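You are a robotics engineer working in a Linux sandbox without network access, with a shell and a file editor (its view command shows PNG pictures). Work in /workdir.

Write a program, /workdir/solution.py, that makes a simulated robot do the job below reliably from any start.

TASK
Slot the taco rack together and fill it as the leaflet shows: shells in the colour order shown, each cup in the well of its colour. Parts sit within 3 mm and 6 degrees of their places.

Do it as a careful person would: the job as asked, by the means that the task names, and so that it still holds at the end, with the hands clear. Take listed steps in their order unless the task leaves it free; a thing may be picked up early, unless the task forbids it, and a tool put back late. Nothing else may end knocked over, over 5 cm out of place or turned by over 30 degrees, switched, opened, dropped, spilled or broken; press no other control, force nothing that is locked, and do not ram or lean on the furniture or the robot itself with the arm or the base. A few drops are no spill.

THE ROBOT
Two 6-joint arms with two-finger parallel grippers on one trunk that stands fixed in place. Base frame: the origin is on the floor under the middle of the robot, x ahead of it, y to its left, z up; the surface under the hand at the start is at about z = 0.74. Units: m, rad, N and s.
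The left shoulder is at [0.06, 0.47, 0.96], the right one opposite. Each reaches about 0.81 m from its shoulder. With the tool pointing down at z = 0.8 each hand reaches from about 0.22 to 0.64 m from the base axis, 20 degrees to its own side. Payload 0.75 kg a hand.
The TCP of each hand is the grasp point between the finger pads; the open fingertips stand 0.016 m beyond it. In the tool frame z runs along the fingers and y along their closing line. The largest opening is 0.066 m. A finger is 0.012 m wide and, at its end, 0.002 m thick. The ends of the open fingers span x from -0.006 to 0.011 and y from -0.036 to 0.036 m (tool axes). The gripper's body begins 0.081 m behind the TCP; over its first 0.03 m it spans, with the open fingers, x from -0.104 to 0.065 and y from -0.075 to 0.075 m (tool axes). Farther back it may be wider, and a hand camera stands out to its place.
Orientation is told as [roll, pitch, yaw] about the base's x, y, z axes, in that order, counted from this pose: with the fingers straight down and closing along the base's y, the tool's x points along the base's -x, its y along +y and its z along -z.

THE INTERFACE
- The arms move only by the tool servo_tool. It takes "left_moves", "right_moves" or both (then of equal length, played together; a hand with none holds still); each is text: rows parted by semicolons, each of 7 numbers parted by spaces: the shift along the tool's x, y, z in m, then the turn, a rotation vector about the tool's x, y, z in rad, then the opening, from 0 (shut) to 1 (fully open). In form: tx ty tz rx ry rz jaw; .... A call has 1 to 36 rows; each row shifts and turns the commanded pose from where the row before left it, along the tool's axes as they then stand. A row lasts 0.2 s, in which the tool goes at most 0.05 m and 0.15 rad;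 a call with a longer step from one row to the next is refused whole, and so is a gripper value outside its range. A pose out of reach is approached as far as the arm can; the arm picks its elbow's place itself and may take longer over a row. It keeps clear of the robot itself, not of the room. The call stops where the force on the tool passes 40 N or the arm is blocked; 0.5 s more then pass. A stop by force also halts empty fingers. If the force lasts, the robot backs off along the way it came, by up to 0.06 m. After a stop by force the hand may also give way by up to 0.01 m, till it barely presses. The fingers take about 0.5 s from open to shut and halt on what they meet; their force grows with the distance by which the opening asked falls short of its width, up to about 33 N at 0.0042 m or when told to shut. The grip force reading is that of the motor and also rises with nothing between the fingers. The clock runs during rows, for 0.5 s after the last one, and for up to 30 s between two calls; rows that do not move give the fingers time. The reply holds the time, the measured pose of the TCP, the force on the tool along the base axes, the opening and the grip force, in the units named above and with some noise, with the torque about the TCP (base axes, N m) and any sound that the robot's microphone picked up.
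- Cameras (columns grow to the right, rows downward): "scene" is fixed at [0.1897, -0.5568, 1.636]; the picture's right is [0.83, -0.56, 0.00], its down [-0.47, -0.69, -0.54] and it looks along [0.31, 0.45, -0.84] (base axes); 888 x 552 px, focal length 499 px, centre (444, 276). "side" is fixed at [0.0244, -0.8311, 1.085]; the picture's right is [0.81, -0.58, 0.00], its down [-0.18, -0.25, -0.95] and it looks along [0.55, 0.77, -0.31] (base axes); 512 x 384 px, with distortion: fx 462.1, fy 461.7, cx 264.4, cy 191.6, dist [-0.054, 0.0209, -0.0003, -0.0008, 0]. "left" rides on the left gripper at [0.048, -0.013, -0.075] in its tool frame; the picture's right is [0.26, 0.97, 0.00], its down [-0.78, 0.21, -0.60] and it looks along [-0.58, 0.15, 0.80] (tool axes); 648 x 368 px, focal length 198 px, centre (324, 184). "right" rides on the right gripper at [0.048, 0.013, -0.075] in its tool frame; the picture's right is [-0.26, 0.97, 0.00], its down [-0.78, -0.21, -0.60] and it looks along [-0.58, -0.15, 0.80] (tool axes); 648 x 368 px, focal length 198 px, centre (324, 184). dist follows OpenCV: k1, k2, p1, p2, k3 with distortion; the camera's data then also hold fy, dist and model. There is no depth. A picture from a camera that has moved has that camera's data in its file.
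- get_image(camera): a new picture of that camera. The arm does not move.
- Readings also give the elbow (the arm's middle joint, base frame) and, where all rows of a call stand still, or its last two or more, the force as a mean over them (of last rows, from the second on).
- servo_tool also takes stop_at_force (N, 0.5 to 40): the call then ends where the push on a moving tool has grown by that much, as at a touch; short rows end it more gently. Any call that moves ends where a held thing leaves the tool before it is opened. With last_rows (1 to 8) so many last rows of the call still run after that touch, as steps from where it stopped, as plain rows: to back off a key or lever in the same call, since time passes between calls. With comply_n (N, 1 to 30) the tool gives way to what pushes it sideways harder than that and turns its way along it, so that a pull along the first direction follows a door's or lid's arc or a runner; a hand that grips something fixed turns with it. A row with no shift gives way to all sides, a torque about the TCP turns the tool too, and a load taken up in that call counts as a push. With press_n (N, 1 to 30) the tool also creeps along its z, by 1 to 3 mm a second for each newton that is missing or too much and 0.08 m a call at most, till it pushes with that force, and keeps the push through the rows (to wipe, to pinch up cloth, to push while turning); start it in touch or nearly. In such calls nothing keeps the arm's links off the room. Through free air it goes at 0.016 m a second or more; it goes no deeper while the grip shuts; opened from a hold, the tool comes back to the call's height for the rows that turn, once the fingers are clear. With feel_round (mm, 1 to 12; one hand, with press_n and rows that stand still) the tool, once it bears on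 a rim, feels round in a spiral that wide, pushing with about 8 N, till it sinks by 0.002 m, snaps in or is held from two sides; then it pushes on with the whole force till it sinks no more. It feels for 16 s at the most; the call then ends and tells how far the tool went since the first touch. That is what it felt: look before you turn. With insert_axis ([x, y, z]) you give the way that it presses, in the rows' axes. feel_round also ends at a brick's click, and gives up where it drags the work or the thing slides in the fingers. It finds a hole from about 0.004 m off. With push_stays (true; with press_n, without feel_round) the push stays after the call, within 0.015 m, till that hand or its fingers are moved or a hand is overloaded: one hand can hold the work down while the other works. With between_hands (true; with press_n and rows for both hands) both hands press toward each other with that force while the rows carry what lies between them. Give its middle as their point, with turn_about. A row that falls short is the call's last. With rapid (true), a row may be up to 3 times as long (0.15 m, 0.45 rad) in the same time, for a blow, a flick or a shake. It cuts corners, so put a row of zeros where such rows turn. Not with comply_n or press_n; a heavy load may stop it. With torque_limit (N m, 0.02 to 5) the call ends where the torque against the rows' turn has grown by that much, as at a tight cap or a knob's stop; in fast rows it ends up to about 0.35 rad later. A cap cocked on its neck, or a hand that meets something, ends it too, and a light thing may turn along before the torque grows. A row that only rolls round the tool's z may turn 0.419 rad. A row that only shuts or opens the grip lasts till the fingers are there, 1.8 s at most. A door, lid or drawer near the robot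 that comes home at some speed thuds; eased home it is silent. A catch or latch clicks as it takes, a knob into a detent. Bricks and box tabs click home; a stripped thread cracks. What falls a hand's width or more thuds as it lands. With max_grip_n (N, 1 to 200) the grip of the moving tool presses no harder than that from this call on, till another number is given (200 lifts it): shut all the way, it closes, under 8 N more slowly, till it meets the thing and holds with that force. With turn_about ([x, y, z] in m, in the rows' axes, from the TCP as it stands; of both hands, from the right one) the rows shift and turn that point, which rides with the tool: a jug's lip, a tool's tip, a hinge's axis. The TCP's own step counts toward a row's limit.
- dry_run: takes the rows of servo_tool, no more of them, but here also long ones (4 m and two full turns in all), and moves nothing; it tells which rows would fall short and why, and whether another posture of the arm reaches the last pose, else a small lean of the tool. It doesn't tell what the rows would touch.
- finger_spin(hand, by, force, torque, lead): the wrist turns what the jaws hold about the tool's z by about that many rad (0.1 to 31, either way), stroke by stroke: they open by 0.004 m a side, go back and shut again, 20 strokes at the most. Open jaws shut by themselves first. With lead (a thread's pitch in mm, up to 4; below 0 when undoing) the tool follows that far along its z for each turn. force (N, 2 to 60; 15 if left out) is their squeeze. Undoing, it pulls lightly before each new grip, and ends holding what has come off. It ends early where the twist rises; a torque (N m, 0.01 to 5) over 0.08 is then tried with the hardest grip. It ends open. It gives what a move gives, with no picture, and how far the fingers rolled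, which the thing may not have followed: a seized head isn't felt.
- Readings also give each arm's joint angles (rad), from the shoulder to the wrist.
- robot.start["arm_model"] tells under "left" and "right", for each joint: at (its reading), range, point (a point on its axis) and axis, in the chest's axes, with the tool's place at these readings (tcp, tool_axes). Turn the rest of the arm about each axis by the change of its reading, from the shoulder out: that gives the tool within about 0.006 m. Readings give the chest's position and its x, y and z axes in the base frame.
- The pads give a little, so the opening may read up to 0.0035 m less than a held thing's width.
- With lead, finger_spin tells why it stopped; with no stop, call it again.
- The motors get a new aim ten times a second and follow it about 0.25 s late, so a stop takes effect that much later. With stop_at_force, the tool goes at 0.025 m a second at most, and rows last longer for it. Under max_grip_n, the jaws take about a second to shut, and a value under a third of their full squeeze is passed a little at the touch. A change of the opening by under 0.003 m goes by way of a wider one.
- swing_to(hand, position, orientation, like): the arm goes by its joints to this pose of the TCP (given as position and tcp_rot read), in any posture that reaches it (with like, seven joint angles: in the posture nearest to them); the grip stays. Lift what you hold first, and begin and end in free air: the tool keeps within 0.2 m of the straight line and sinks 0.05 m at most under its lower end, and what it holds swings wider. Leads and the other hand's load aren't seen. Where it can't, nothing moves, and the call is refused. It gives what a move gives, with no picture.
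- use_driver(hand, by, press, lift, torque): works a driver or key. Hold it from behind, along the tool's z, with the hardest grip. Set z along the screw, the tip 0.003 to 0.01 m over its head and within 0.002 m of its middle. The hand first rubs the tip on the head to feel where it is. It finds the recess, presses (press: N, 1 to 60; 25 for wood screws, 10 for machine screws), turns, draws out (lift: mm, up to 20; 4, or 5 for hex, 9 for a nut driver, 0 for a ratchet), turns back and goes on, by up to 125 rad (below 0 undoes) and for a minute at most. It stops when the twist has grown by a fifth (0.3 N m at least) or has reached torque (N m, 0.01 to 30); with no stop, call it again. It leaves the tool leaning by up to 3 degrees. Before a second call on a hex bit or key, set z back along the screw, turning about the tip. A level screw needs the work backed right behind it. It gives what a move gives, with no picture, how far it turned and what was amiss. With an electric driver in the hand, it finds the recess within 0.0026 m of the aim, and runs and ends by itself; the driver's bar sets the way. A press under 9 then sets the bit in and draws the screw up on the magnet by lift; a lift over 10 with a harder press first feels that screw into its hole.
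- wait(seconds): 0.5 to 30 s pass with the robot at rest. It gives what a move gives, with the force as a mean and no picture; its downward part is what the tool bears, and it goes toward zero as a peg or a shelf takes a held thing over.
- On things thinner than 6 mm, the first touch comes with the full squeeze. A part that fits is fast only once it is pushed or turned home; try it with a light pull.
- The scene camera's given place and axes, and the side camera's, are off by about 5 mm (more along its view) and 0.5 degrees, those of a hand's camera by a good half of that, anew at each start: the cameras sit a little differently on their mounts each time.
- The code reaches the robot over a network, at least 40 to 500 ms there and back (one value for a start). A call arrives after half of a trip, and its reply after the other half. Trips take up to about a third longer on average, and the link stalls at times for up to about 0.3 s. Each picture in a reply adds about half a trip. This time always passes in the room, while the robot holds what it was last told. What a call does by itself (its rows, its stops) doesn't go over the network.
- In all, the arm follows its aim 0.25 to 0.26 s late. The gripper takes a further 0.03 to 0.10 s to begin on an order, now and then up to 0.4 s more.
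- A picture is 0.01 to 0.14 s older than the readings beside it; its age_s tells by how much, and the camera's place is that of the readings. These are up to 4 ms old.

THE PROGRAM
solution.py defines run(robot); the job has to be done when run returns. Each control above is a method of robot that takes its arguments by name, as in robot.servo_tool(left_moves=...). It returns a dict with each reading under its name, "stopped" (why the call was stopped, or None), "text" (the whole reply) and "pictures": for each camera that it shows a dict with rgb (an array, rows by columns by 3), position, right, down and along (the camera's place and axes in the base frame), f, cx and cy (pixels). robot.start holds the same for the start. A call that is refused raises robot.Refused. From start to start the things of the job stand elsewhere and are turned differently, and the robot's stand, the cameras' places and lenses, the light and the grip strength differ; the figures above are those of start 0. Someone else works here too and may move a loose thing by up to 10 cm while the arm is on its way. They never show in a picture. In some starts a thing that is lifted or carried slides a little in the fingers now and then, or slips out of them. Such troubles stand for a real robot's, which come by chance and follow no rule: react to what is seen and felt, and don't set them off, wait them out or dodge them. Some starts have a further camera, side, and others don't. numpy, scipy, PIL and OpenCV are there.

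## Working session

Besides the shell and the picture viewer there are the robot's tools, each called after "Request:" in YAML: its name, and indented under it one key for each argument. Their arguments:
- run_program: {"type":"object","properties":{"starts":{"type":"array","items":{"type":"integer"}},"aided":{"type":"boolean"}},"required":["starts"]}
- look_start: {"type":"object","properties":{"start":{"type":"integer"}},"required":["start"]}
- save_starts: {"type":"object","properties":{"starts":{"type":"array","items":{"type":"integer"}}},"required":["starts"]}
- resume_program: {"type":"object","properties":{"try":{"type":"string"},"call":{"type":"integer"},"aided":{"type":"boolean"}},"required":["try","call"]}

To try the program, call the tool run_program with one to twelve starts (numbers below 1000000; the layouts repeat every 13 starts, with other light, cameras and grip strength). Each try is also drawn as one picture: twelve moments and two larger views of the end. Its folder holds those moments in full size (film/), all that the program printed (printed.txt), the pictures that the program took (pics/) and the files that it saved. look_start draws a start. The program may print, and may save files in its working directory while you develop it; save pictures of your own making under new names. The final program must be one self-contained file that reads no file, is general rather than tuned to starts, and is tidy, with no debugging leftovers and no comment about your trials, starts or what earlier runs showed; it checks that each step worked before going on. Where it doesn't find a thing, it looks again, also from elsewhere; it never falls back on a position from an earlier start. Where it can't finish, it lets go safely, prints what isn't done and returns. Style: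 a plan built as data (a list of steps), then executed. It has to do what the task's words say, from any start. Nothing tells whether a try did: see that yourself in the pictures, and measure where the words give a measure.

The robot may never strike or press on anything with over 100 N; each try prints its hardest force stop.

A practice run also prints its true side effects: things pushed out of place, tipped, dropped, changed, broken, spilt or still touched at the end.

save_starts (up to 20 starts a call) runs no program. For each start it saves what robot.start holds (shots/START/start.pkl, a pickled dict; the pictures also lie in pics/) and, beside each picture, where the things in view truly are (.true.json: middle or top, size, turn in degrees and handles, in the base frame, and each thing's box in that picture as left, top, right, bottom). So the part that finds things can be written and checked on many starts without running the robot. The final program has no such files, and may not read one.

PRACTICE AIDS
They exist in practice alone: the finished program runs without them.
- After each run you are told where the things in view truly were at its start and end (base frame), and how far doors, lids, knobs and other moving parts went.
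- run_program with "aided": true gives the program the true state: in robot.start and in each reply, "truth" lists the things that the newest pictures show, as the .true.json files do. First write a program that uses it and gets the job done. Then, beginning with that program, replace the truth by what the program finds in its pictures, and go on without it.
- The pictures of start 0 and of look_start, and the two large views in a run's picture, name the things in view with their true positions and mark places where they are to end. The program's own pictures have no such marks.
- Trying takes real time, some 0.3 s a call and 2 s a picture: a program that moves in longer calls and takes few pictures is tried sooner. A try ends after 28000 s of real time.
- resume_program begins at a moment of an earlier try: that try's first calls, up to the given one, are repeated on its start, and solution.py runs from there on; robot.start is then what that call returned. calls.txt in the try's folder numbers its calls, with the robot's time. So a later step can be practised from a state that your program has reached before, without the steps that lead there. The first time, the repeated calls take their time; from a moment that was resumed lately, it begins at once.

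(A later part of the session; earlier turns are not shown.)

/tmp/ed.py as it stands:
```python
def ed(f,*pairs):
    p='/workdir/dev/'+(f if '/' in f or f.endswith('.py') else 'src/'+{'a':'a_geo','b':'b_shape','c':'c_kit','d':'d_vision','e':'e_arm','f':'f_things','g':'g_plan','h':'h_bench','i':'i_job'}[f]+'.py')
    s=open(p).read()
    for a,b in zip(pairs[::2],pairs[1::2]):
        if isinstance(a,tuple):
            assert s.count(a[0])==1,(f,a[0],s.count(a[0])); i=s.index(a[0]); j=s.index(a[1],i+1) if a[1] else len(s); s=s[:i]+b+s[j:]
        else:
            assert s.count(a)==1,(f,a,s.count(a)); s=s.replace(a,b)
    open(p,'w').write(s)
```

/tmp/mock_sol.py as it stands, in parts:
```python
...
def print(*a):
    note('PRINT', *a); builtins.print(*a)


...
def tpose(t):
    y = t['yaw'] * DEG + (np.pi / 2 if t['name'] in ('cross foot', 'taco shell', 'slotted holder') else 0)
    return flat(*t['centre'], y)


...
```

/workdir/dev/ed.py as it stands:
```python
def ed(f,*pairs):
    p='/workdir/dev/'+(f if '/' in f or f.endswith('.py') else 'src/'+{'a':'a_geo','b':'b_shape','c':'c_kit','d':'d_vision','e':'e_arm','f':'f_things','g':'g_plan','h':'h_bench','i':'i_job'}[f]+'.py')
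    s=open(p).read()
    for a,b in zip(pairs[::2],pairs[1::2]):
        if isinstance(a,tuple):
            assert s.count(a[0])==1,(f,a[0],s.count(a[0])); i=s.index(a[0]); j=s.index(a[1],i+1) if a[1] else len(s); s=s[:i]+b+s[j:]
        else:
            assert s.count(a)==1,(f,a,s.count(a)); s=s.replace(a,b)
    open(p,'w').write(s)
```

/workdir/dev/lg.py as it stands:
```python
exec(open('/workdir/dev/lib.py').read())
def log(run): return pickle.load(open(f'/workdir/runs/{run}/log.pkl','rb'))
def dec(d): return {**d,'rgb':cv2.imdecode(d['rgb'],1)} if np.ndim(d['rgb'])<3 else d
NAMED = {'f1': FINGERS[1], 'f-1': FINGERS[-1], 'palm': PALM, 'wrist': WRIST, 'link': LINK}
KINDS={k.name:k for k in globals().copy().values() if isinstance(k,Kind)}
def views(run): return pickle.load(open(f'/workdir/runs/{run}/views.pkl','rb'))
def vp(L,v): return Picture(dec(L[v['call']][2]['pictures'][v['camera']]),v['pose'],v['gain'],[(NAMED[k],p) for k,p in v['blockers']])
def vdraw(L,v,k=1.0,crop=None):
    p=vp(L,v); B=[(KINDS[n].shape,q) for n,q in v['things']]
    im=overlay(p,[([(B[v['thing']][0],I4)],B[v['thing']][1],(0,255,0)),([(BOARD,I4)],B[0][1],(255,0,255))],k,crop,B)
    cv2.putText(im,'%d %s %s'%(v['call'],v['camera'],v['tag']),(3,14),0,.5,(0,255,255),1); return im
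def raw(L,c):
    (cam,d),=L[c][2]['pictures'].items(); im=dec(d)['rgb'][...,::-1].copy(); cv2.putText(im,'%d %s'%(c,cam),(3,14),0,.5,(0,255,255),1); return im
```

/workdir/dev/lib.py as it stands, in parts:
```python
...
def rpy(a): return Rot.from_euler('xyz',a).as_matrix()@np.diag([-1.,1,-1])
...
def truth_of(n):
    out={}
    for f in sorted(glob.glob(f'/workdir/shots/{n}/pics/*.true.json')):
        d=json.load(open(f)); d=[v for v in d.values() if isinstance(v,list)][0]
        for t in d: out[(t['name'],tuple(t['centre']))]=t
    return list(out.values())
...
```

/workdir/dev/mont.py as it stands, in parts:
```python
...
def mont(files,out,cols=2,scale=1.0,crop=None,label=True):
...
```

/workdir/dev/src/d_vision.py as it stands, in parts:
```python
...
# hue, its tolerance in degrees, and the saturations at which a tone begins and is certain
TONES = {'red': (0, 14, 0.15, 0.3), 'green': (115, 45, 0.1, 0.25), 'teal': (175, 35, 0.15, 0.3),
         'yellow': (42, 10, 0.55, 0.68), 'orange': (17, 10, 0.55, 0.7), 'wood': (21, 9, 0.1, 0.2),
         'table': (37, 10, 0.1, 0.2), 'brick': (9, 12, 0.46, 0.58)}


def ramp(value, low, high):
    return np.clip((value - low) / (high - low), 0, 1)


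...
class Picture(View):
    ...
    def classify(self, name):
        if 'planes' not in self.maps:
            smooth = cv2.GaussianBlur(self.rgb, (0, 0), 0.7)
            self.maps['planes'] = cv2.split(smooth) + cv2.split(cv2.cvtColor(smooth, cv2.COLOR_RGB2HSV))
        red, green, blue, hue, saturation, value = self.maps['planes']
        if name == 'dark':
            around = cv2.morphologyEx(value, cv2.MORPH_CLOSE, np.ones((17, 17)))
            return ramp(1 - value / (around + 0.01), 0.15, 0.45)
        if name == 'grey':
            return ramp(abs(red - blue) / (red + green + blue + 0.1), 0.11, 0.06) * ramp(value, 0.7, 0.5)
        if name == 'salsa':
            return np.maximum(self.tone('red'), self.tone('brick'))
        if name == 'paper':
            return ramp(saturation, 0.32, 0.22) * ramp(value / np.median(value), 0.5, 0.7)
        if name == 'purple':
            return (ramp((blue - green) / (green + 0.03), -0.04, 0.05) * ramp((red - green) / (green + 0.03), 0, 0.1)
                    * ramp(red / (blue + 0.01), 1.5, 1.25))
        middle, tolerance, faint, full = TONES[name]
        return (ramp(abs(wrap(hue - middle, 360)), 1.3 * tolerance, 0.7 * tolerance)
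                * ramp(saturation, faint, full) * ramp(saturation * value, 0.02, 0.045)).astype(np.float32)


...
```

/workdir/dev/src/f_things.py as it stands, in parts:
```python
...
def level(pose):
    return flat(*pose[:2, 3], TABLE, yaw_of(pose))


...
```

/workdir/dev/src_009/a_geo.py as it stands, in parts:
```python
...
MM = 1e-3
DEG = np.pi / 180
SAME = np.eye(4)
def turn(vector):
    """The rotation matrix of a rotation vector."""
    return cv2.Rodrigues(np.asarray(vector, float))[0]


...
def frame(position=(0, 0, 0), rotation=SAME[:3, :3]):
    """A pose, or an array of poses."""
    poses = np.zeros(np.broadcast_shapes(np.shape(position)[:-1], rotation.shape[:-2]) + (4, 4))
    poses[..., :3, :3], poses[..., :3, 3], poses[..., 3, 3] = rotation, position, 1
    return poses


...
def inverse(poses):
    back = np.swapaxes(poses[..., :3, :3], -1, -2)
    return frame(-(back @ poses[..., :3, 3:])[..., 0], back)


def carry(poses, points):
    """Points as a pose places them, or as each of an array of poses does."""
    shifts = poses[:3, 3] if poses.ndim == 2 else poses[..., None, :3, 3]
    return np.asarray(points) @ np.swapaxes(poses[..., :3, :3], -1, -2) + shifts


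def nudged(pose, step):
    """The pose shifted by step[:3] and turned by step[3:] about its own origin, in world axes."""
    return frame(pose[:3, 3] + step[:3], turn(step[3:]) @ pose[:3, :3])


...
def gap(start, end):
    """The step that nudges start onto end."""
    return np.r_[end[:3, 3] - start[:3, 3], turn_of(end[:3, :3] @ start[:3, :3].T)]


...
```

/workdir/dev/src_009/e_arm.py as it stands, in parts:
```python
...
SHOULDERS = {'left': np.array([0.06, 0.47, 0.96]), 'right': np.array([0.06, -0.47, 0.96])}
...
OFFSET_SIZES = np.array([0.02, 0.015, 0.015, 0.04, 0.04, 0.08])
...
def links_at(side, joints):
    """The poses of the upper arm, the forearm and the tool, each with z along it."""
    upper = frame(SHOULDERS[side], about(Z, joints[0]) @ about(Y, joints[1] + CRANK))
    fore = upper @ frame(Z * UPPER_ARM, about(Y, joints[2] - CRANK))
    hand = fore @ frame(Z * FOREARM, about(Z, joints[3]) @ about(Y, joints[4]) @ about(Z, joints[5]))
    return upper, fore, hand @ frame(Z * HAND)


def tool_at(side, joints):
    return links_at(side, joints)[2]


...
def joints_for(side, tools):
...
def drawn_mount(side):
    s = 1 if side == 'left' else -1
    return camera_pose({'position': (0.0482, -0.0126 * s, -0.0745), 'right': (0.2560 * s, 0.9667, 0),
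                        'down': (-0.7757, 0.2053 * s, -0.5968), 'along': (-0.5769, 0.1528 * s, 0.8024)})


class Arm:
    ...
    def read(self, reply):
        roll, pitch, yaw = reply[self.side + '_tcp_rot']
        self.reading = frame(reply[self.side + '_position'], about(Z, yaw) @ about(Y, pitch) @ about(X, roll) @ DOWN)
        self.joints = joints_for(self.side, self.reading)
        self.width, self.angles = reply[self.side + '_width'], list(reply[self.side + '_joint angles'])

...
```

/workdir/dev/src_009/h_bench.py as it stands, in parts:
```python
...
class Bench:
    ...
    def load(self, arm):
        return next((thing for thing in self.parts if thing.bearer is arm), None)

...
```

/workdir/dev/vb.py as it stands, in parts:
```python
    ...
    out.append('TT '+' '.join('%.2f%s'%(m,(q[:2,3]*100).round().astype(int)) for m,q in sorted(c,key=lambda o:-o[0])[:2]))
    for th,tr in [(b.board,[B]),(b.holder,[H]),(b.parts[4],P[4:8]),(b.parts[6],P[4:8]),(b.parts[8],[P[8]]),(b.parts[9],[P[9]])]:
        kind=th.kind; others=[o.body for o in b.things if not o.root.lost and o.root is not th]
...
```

```bash
cd /workdir/dev && export OMP_NUM_THREADS=1 OPENBLAS_NUM_THREADS=1 && cat > /tmp/a.py <<'E'
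exec(open('/workdir/dev/ed.py').read())
ed('d',"""'teal': (175, 35, 0.15, 0.3),
         'yellow': (42, 10, 0.55, 0.68), 'orange': (17, 10, 0.55, 0.7), 'wood': (21, 9, 0.1, 0.2),
         'table': (37, 10, 0.1, 0.2), 'brick': (9, 12, 0.46, 0.58)}""","""'yellow': (42, 10, 0.55, 0.68),
         'orange': (17, 10, 0.55, 0.7), 'brick': (9, 12, 0.46, 0.58), 'wood': (21, 9, 0.1, 0.2),
         'table': (37, 10, 0.1, 0.2)}""",
"""        if name == 'purple':""","""        if name == 'teal':
            return ramp((green - red) / (green + 0.03), 0.02, 0.13) * ramp((blue - red) / (green + 0.03), -0.27, -0.12)
        if name == 'purple':""")
E
python /tmp/a.py; sed -i 's/for th,tr in \[(b.board,\[B\]),(b.holder,\[H\]),/for th,tr in [(b.board,[B]),(b.holder,[H]),/' vb.py; (python vb.py 0 1 2 3 4 5 > /tmp/o1 2>&1 & python vb.py 6 7 8 9 10 12 > /tmp/o2 2>&1; wait); cat /tmp/o1 /tmp/o2 | awk -F'|' '{print $3}' | tr '\n' ';'; echo; grep -n "mount\|offsets\|fit l" ../runs/009_start9/notes.txt | head -12 | cut -c1-220; grep -n "haul\|shut\|fit . board" ../runs/009_start9/notes.txt | sed -n 22,50p | cut -c1-150
```

```text
 hol 0.64/0.36[53 21] ; hol 0.74/0.35 ; hol 0.56/0.30 ; hol 0.59/0.30 ; hol 0.61/0.45[42 28] ; hol 0.74/0.48[48 21] ; hol 0.55/0.29 ; hol 0.72/0.42[37 24] ; hol 0.59/0.34 ; hol 0.53/0.31 ; hol 0.48/0.25 ; hol /0.06 ;
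23:[35 117s] mount left 0.56 [-2.2  2.  -1.9][ 0.1 -0.2  0.1]
24:[37 124s]   fit l board merit 0.86 sup 1.00 195 [-10.   -6.7   5.4][-0.2 -2.8 -3.3] T[21 -4  5] y-3 t0
25:[39 127s]   fit l board merit 0.84 sup 0.93 214 [-4.2 -7.3  6.9][-0.8 -0.9 -0.9] T[ 14 -10   7] y-2 t0
26:[41 131s]   fit l board merit 0.83 sup 0.95 291 [ 7.1  2.3 11.3][-0.8 -1.8  1.1] T[ 7 -1 11] y-0 t0
27:[43 138s]   fit l board merit 0.81 sup 0.93 283 [ 1.  -2.5  4.6][-0.1 -0.3  0.1] T[ 10 -13   5] y-0 t0
28:[45 143s]   fit l board merit 0.82 sup 0.93 267 [ 0.3 -2.3  1.4][ 0.  -0.3 -0.2] T[ 12 -12   1] y-1 t0
29:[45 143s] offsets [ -2.2  -3.7  -2.9 -49.2  20.1  15.2] [ 0. -0.  0. -0. -0. -0.] [5.1 4.8 1.  1.  0.8]
30:[51 155s] mount right 0.77 [-1.7  0.1 -0.6][ 0.1 -0.   0.2]
36:[61 185s] offsets [ 24.9  -5.5   0.1 -49.8  20.7  18.3] [ -5.3  -2.2   3.8  23.1 -17.  -75.2] [5.2 4.7 1.  1.2 1.2 1.2 1.  1.3 0.6 0.5]
38:[67 198s] mount left 0.53 [-2.3  2.1 -2. ][ 0.1 -0.1  0.2]
39:[69 206s]   fit l board merit 0.86 sup 1.00 189 [ 5.4  1.  -1.8][ 0.3 -0.8  0.1] T[-3  8 -2] y1 t0
40:[71 209s]   fit l board merit 0.86 sup 1.00 222 [-4.7 -6.1  5.5][-0.6 -0.9 -0.7] T[ 6 -7  6] y-0 t0
55:[103 288s]   fit l board merit 0.85 sup 0.99 223 [-5.6 -6.8  5.7][-0.5 -0.5 -0.8] T[ 7 -8  6] y-0 t0
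56:[105 291s]   fit l board merit 0.84 sup 0.98 378 [2.4 0.2 7. ][-0.4 -0.7  0.4] T[ 4 -1  7] y0 t0
57:[107 296s]   fit l board merit 0.84 sup 0.97 249 [ 1.3 -1.2  2.8][ 0.1 -0.3  0.1] T[ 6 -8  3] y0 t0
58:[109 299s]   fit l board merit 0.79 sup 0.88 245 [ 1.8 -0.9 -0.8][ 0.2  0.1 -0. ] T[ 9 -8 -1] y-0 t0
61:[117 319s]   fit r board merit 0.76 sup 0.91 279 [21.2 10.5  9.6][ 2.  -1.7 -1.4] T[ 1 12  9] y-2 t0
62:[119 326s]   fit r board merit 0.65 sup 0.89 277 [1.6 6.  4. ][ 0.1 -0.5 -0. ] T[-5  3  4] y1 t0
63:[121 331s]   fit r board merit 0.64 sup 0.79 201 [-0.6 -1.  -1.7][-0.4 -0.4 -0.1] T[-2  2 -2] y1 t0
64:[123 337s]   fit r board merit 0.80 sup 0.92 364 [ 0.4 -0.1 -1.1][-0.2  0.1 -0.2] T[-2  2 -1] y1 t0
65:[125 341s]   fit r board merit 0.86 sup 0.98 439 [-0.2 -0.4 -0.3][-0.1  0.3 -0.1] T[-3  2  0] y1 t0
80:[138 401s] haul (33.7, array([38.5,  9.5]), -21, 'right', (0.04, np.float64(2.3269134805909024)), 14, ['red cup'])
85:[147 423s]   shut 54.70 [-0.3  0.8 -0.1][ 0.2  0.2 -0. ]
89:[156 441s]   fit r board merit 0.74 sup 0.90 286 [ 0.  -0.  -0.1][-0.1 -0.1 -0. ] T[-3  2  0] y1 t0
90:[158 443s]   fit r board merit 0.75 sup 0.95 274 [-0.1  0.1 -0.5][-0.2  0.  -0. ] T[-3  2  0] y1 t0
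92:[162 451s]   shut 18.40 [0.8 2.6 3.4][-0.1 -0.1  0.3]
93:[164 453s]   fit r board merit 0.64 sup 0.85 236 [ 5.9  1.  -0.9][-0.2 -0.1 -2.1] T[-3  2 -1] y0 t0
94:[169 460s]   fit r board merit 0.82 sup 0.98 340 [ 1.2  0.4 -0.6][-0.1  0.1  0.2] T[-2  3 -1] y0 t0
95:[169 460s] haul (28.5, array([38.5,  7. ]), -25, 'right', (0.04, np.float64(2.3269134805909024)), 14, [])
96:[171 468s]   fit r board merit 0.73 sup 0.84 275 [-0.1 -0.  -0.6][-0.1 -0.1 -0.1] T[-2  3 -1] y0 t0
97:[173 470s]   fit r board merit 0.72 sup 0.92 267 [-0.2  0.2 -0.9][-0.2 -0.2 -0.1] T[-2  3 -1] y0 t0
99:[176 476s]   shut 18.70 [0.6 3.5 4.4][-0.1 -0.5  0.3]
100:[178 477s]   fit r board merit 0.67 sup 0.81 227 [ 9.6  2.9 -0.7][-0.1 -0.1 -3.6] T[-2  2 -1] y0 t0
101:[183 483s]   fit r board merit 0.85 sup 0.98 338 [-0.4  0.5 -0.6][-0.2  0.1  0.1] T[-2  2 -1] y0 t0
102:[183 483s] haul (25.6, array([38.5,  9.5]), -30, 'right', (0.04, np.float64(2.3269134805909024)), 14, [])
103:[185 490s]   fit r board merit 0.79 sup 0.92 295 [ 0.5 -0.  -0.7][-0.2 -0.1 -0. ] T[-2  3 -1] y0 t0
104:[187 492s]   fit r board merit 0.77 sup 0.97 279 [-0.1  0.1 -0.8][-0.2 -0.2 -0.1] T[-2  3 -1] y0 t0
106:[191 500s]   shut 18.70 [3.2 3.2 4.4][ 0.1 -0.8  0.9]
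107:[193 502s]   fit r board merit 0.65 sup 0.78 219 [ 6.6  1.8 -0.7][-0.2 -0.1 -2.6] T[-2  3 -1] y1 t0
108:[198 508s]   fit r board merit 0.85 sup 0.97 330 [-0.1 -0.3 -0.7][-0.2  0.  -0.1] T[-1  2 -1] y1 t0
109:[198 508s] haul (25.3, array([38.5,  9.5]), -19, 'right', (0.04, np.float64(2.3269134805909024)), 14, [])
```

```bash
cd /workdir/dev && export OMP_NUM_THREADS=1 OPENBLAS_NUM_THREADS=1 && cat > /tmp/a.py <<'E'
exec(open('/workdir/dev/lg.py').read())
for run in ['009_start%d'%n for n in (9,4,0,1,2,5)]:
  L=log(run); print(run); N=open(f'/workdir/runs/{run}/notes.txt').read().split('\n')
  cs=[int(l[1:].split()[0]) for l in N if '  shut' in l and 9<float(l.split('shut')[1].split()[0])<32]
  print([l.split('haul')[1][:60] for l in N if 'haul' in l][:3])
  for c in cs[:2]:
    side='left' if 'left_moves' in L[c][1] else 'right'; T0=frame(L[c][2][side+'_position'],rpy(L[c][2][side+'_tcp_rot'])); cmd=T0.copy()
    for i in range(c+1,c+7):
        nm,k,r=L[i]
        if nm!='servo_tool': continue
        if side+'_moves' not in k: continue
        rows=[np.array(x.split(),float) for x in k[side+'_moves'].split(';')]
        if rows[0][6]>0: break
        if len(rows)<3: continue
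        for x in rows: cmd=cmd@frame(x[:3],turn(x[3:6]))
        T=frame(r[side+'_position'],rpy(r[side+'_tcp_rot']))
        print('  ',i,'w%.1f'%(r[side+'_width']*1e3),'tilt %.0f'%(np.arccos(-T[2,2])/DEG),'cmd',(gap(T0,cmd)*[1e3,1e3,1e3,57,57,57]).round(),'got',(gap(T0,T)*[1e3,1e3,1e3,57,57,57]).round(),r[side+'_force'])
E
python /tmp/a.py
```

```text
009_start9
[" (33.7, array([38.5,  9.5]), -21, 'right', (0.04, np.float64", " (28.5, array([38.5,  7. ]), -25, 'right', (0.04, np.float64", " (25.6, array([38.5,  9.5]), -30, 'right', (0.04, np.float64"]
   163 w18.4 tilt 33 cmd [-20.  34.  -2.   0.   1.  21.] got [-11.  24.  -1.   2.   1.  19.] [-2.2, -5.1, 3.7]
   177 w18.4 tilt 32 cmd [ 9. 23. -1.  0.  1. 12.] got [16. 11. -0.  2.  1.  8.] [-2.3, -4.6, 3.9]
009_start4
[" (41.7, array([38.5,  7. ]), -176, 'left', (0.04, np.float64", " (21.0, array([38.5,  7. ]), -180, 'left', (0.04, np.float64", " (17.2, array([38.5,  7. ]), -178, 'left', (0.05, np.float64"]
   130 w17.8 tilt 35 cmd [-122.  -34.   -1.   -0.   -1.   27.] got [-116.  -33.    4.    0.   -2.   26.] [0.3, 3.1, 4.3]
   132 w19.2 tilt 35 cmd [-225.  -64.   -2.   -1.   -2.   56.] got [-213.  -63.    7.   -1.   -3.   55.] [1.5, 4.4, 8.0]
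   148 w17.8 tilt 2 cmd [-44. -11.  15.  -1.  -1.  16.] got [-39.  -5.  -0.  -0.  -1.  14.] [5.6, -6.8, -0.2]
   150 w17.8 tilt 1 cmd [-94. -12.  13.  -1.  -2.  35.] got [-86.  -6.   0.  -0.  -2.  33.] [4.6, -5.5, 1.6]
009_start0
[]
009_start1
[" (33.1, array([33.5, -5.5]), -110, 'right', (0.038, np.float", " (19.8, array([33.5, -5.5]), -108, 'right', (0.05, np.float6", ' None']
   91 w14.1 tilt 1 cmd [-106.   31.   14.    1.   -1.   -4.] got [-104.   22.   -0.    1.   -0.   -6.] [6.5, 2.8, -1.3]
   105 w22.2 tilt 1 cmd [-79.  27.  14.   1.  -1.  -2.] got [-77.  20.   0.   0.  -0.  -4.] [6.8, 2.0, -5.2]
   107 w22.2 tilt 1 cmd [-159.   42.   11.    2.   -1.   -5.] got [-154.   35.    0.    1.   -1.   -8.] [6.6, 2.8, -2.2]
   109 w22.2 tilt 2 cmd [-220.   47.   10.    2.   -1.   -9.] got [-215.   42.    0.    1.   -1.  -12.] [5.0, 2.8, -0.9]
009_start2
[]
009_start5
[]
```

```bash
cd /workdir/dev && export OMP_NUM_THREADS=1 OPENBLAS_NUM_THREADS=1 && grep -h "offsets" ../runs/009_start*/notes.txt | awk 'NR%2==0' | sed 's/.*\] \[//' | head -14; grep -h "mount" ../runs/009_start*/notes.txt | awk '{printf "%s%s ", substr($4,1,1), $5}'; cat > /tmp/a.py <<'E'
exec(open('/workdir/dev/lg.py').read())
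L=log('009_start9'); V=[v for v in views('009_start9') if 37<=v['call']<=45]
for v in V: print(v['call'],np.round(L[v['call']-1][2]['left_joint angles'],2))
ims=[vdraw(L,v,.75) for v in V]+[cv2.resize(raw(L,35),None,fx=.75,fy=.75)]
mont(ims,'/workdir/dev/v/a.png',3)
E
python /tmp/a.py
```

```text
0.4 0.8 0.9 0.6 0.6]
0.5 0.8 1.1 0.5 0.9]
0.6 0.9 1.1 0.7 0.5]
1.  0.5 0.9 0.9 1.1]
0.6 0.6 0.7 0.6 0.6]
1.2 0.7 1.3 1.  1.1]
1.4 0.8 0.9 1.3 0.5]
1.5 0.7 0.7 2.1 0.4]
0.6 0.6 0.5 0.5 0.4]
1.2 1.6 1.  0.8 0.8]
1.4 0.8 1.  0.5 1.2]
5.2 4.7 1.  1.2 1.2 1.2 1.  1.3 0.6 0.5]
3.6 3.5 1.  1.7 1.2 1.5 1.  1.2 0.4 0.3]
3.8 3.  1.2 1.5 1.4 1.3 1.2 1.2 0.6 0.6]
l0.77 r0.81 l0.80 r0.83 l0.78 r0.82 l0.78 r0.82 l0.80 r0.82 l0.44 r0.76 l0.80 l0.74 r0.88 l0.71 l0.68 l0.71 l0.82 r0.70 l0.80 l0.79 l0.78 l0.77 l0.90 r0.74 l0.91 r0.75 l0.55 r0.78 l0.53 l0.55 l0.55 l0.53 l0.92 r0.93 l0.86 l0.84 l0.83 l0.87 l0.82 l0.74 r0.83 l0.76 l0.77 l0.56 r0.77 l0.53 r0.78 l0.53 r0.75 37 [ 1.16  0.7   0.    1.5  -1.24  0.91  1.42]
39 [ 0.98  0.75  0.    1.03 -0.6   1.08  0.66]
41 [ 0.6   0.78  0.    1.13  0.31  0.76 -0.12]
43 [ 0.34  0.77  0.    1.18  0.82  0.95 -2.01]
45 [ 0.42  0.54  0.    1.86  1.69  0.52 -2.15]
```

View /workdir/dev/v/a.png

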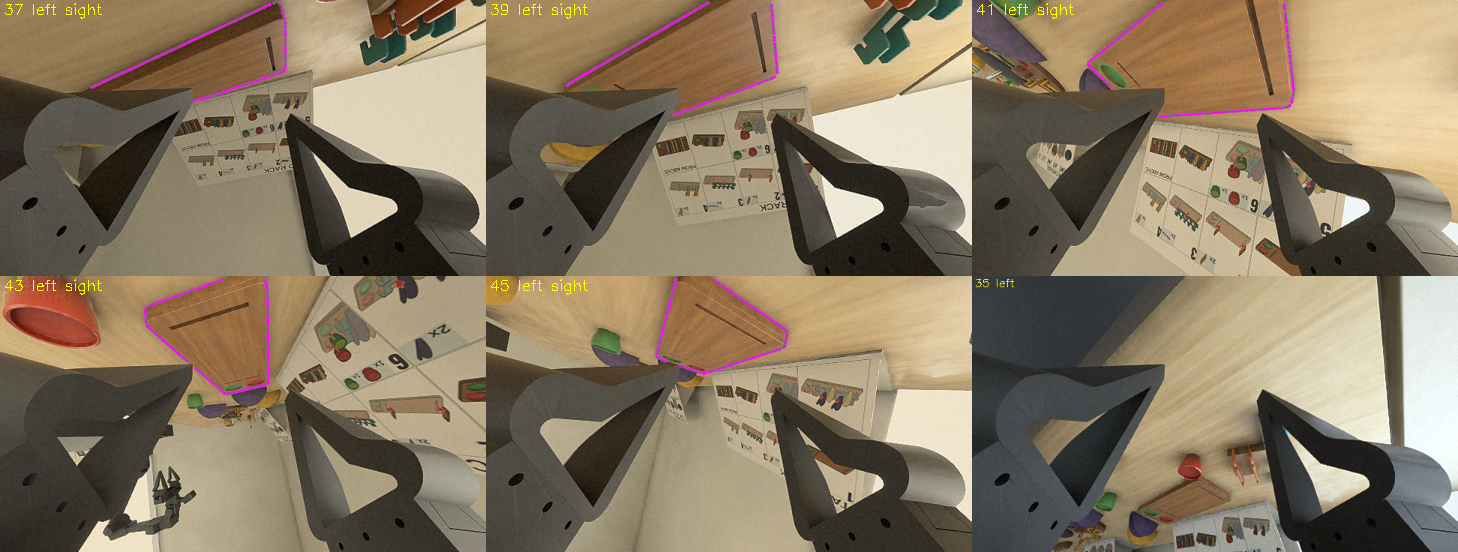

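```bash
cd /workdir/dev && export OMP_NUM_THREADS=1 OPENBLAS_NUM_THREADS=1 && cat > /tmp/a.py <<'E'
exec(open('/workdir/dev/lg.py').read())
import re
np.set_printoptions(precision=1)
ALL={}
for n in (9,4,1,5,7,8,0,2,3,10,12):
    L=log(f'009_start{n}'); N=open(f'/workdir/runs/009_start{n}/notes.txt').read().split('\n')
    VV=views(f'009_start{n}')
    if not VV: continue
    mounts={}; S=[]
    for l in N:
        if '] mount' in l:
            g=np.array(re.findall(r'-?\d+\.?\d*',l.split('mount')[1]),float)[1:]; S.append((int(l[1:].split()[0]),l.split()[3],g))
    b=[t for t in truth_of(n) if t['name']=='taco board'][0]; B=level(tpose(b))
    out=[]
    for v in VV:
        if v['tag']!='sight' or v['thing']!=0 or not any(c<v['call']<=c+12 and s==v['camera'] for c,s,g in S): continue
        side=v['camera']; g=[g for c,s,g in S if s==side and c<v['call']][-1]; M=nudged(drawn_mount(side),g*np.r_[[MM]*3,[DEG]*3])
        r=L[v['call']-1][2]; q=joints_for(side,frame(r[side+'_position'],rpy(r[side+'_tcp_rot'])))
        seen=inverse(v['pose']@inverse(M))@v['things'][0][1]
        out.append((side,q,seen))
    ALL[n]=(B,out)
    if n in(9,):
      for side,q,seen in out[:20]:
        print(n,side[0],np.round(q*57.3).astype(int),(joints_for(side,B@inverse(seen))-q)*1e3)
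pickle.dump(ALL,open('/tmp/cal.pkl','wb')); print({n:len(v[1]) for n,v in ALL.items()})
E
python /tmp/a.py
```

```text
9 l [-66  40  86  71  52 -81] [ 21.6 -24.6   2.1 -85.2  13.6  58.1]
9 l [-56  43  59  35  62 -38] [ 34.5  -4.  -28.3 -95.3  37.7  72. ]
9 l [-35  45  65 -18  44   7] [ 24.4   8.8 -24.  -59.   39.8  37.4]
9 l [-20  44  67 -47  54 115] [ 25.   12.6 -33.3 -43.5  46.3  20.5]
9 l [-24  31 106 -97  29 123] [ 31.5   5.2 -17.9 -16.1  39.5  -3.7]
9 r [ 55  25 101 -59  49  73] [  3.3  -3.5  -0.1  35.7   5.1 -73.8]
9 r [   9   21  125  107   37 -136] [ -9.3 -14.8  31.   47.7 -11.2 -96.5]
9 r [  -1   53   61   56   80 -107] [-13.8 -22.   48.9  33.4 -26.8 -92.7]
9 r [ 20  18 101  28  37 -17] [ -6.1 -20.1  33.1  30.8 -32.4 -73.6]
9 r [ 37  42  59 -15  68  24] [ -4.6 -21.   38.8  18.6 -33.8 -56.5]
9 l [-68  38  90  76  51 -85] [ 23.3 -27.   16.2 -62.8   2.8  33.7]
9 l [-53  49  57  34  56 -36] [ 33.1  -0.9 -26.7 -94.1  33.8  68.9]
9 l [-41  26  89   3  33 -31] [ 27.7   1.5  -8.7 -75.2  23.5  54.1]
9 l [-28  51  52 -27  59  33] [ 25.1  18.4 -40.9 -55.3  48.9  26.3]
9 l [ -23   29  110 -100   30  128] [ 30.8   2.3 -10.4 -30.4  38.1   8.4]
9 r [ 55  25 101 -59  49  73] [  3.4  -2.9  -2.1  38.7   6.5 -75.5]
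9 r [   9   22  124  106   36 -134] [ -8.7 -16.   31.3  46.  -13.9 -91.6]
9 r [  -1   54   60   56   80 -107] [-13.6 -22.1  48.1  33.  -26.8 -90.2]
9 r [ 20  18 100  28  37 -18] [ -5.4 -19.7  32.6  26.6 -33.5 -67.5]
9 r [ 37  43  59 -15  68  24] [ -5.7 -17.9  32.4  20.7 -28.1 -55.9]
{9: 30, 4: 16, 1: 10, 5: 18, 7: 5, 8: 10, 0: 30, 2: 21, 3: 26, 10: 3}
```

```bash
cd /workdir/dev && export OMP_NUM_THREADS=1 OPENBLAS_NUM_THREADS=1 && cat > /tmp/a.py <<'E'
exec(open('/workdir/dev/lg.py').read())
np.set_printoptions(precision=1)
ALL=pickle.load(open('/tmp/cal.pkl','rb'))
def torques(side,q):
    def U(q):
        u,f,T=links_at(side,q); return 1.2*carry(u,(0,0,.17))[2]+1.0*carry(f,(0,0,.17))[2]+1.0*carry(T,(0.005,0,-.12))[2]
    return np.array([-(U(q+1e-4*e)-U(q))/1e-4*9.81 for e in np.eye(6)])
def fit(B,S,mount,comp,back):
    Q=[torques(s,q) for s,q,_ in S]
    def mis(v):
        off=dict(zip(SHOULDERS,v[:12].reshape(2,6)*OFFSET_SIZES)); P=nudged(B,np.r_[v[12:14]*3*MM,0,0,0,v[14]*DEG])
        M=dict(zip(SHOULDERS,v[15:27].reshape(2,6)*np.r_[[1.5*MM]*3,[.4*DEG]*3]*mount))
        C=v[27:32]*np.array([.003,.004,.02,.02,.02])*comp; K=v[32:37]*.01*back
        return np.array([gap(tool_at(s,q+off[s]+np.r_[0,C]*t+np.r_[0,K]*np.tanh(t/.05))@nudged(SAME,M[s]),P@inverse(seen)) for (s,q,seen),t in zip(S,Q)])/([.6*MM]*3+[.2*DEG]*3)
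    v=least_squares(lambda v:np.r_[mis(v).ravel(),v],np.zeros(37),loss='soft_l1',max_nfev=25).x
    r=np.sqrt((mis(v)**2).mean(1)); return v,r
for n,(B,S) in ALL.items():
    if len(S)<10: continue
    S=S[:20]; o=[]
    for m in[(0,0,0),(1,0,0),(0,1,0),(0,0,1),(1,1,0)]:
        v,r=fit(B,S,*m); o.append('%.2f/%.1f'%(r.mean(),r.max()))
    print(n,len(S),' '.join(o),'mount',(v[15:27].reshape(2,6)*np.r_[[1.5]*3,[.4]*3]).ravel(),'comp',v[27:32]*np.array([3,4,20,20,20]),flush=True)
E
timeout 570 python /tmp/a.py
```

```text
9 20 1.69/5.2 1.30/4.3 1.69/5.2 1.69/5.1 1.28/4.2 mount [-1.   1.5 -1.4  0.3  0.3  0.  -0.7 -1.3 -2.1 -0.2 -0.2 -0. ] comp [ 0.1 -1.7 -1.5  0.6  0.7]
4 16 0.79/1.8 0.64/2.2 0.73/1.7 0.77/1.8 0.61/2.3 mount [ 0.4 -0.1 -0.6 -0.  -0.1  0.  -0.1  0.4 -2.6  0.2 -0.   0. ] comp [ 0.  -1.8 -1.5 -0.3 -1.2]
1 10 0.79/1.1 0.43/0.6 0.74/1.0 0.77/1.1 0.42/0.6 mount [ 0.5  0.  -1.1  0.1 -0.3 -0.   0.3 -0.1 -1.5 -0.1 -0.2  0. ] comp [-0.2 -0.1 -0.1  0.8  1.5]
5 18 1.09/1.7 0.81/1.4 0.59/2.4 1.01/1.6 0.50/1.9 mount [ 0.1  0.  -1.  -0.2  0.  -0.   0.2 -0.9 -0.3 -0.2  0.  -0. ] comp [  1.7  -4.6 -11.2  -2.2   0.9]
8 10 1.02/1.6 0.60/1.7 0.81/2.0 0.88/2.0 0.58/1.7 mount [ 1.3  0.3  0.6 -0.2 -0.2 -0.  -0.4  0.6  0.4  0.2  0.  -0. ] comp [ 0.2 -0.2 -7.2 -7.6  3.1]
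0 20 0.76/1.7 0.70/1.3 0.76/1.7 0.76/1.7 0.68/1.3 mount [ 0.6 -0.2 -0.1  0.2 -0.2 -0.  -0.   0.5  0.1  0.1 -0.1  0. ] comp [ 0.5 -2.3  3.   6.7 -0.2]
2 20 0.80/1.2 0.62/1.0 0.66/1.1 0.69/1.2 0.60/1.0 mount [-0.1 -0.5  0.3 -0.1 -0.2  0.  -0.1 -0.2  0.1 -0.   0.  -0. ] comp [-0.1  1.2 -2.6 -1.8 -2.6]
3 20 1.00/1.7 0.74/1.6 0.89/1.7 0.91/1.6 0.71/1.6 mount [ 0.5 -0.8  1.3 -0.2 -0.1 -0.   0.2 -0.5 -0.2 -0.1  0.  -0. ] comp [-0.5  2.4 -0.2 -4.9  5.3]
```

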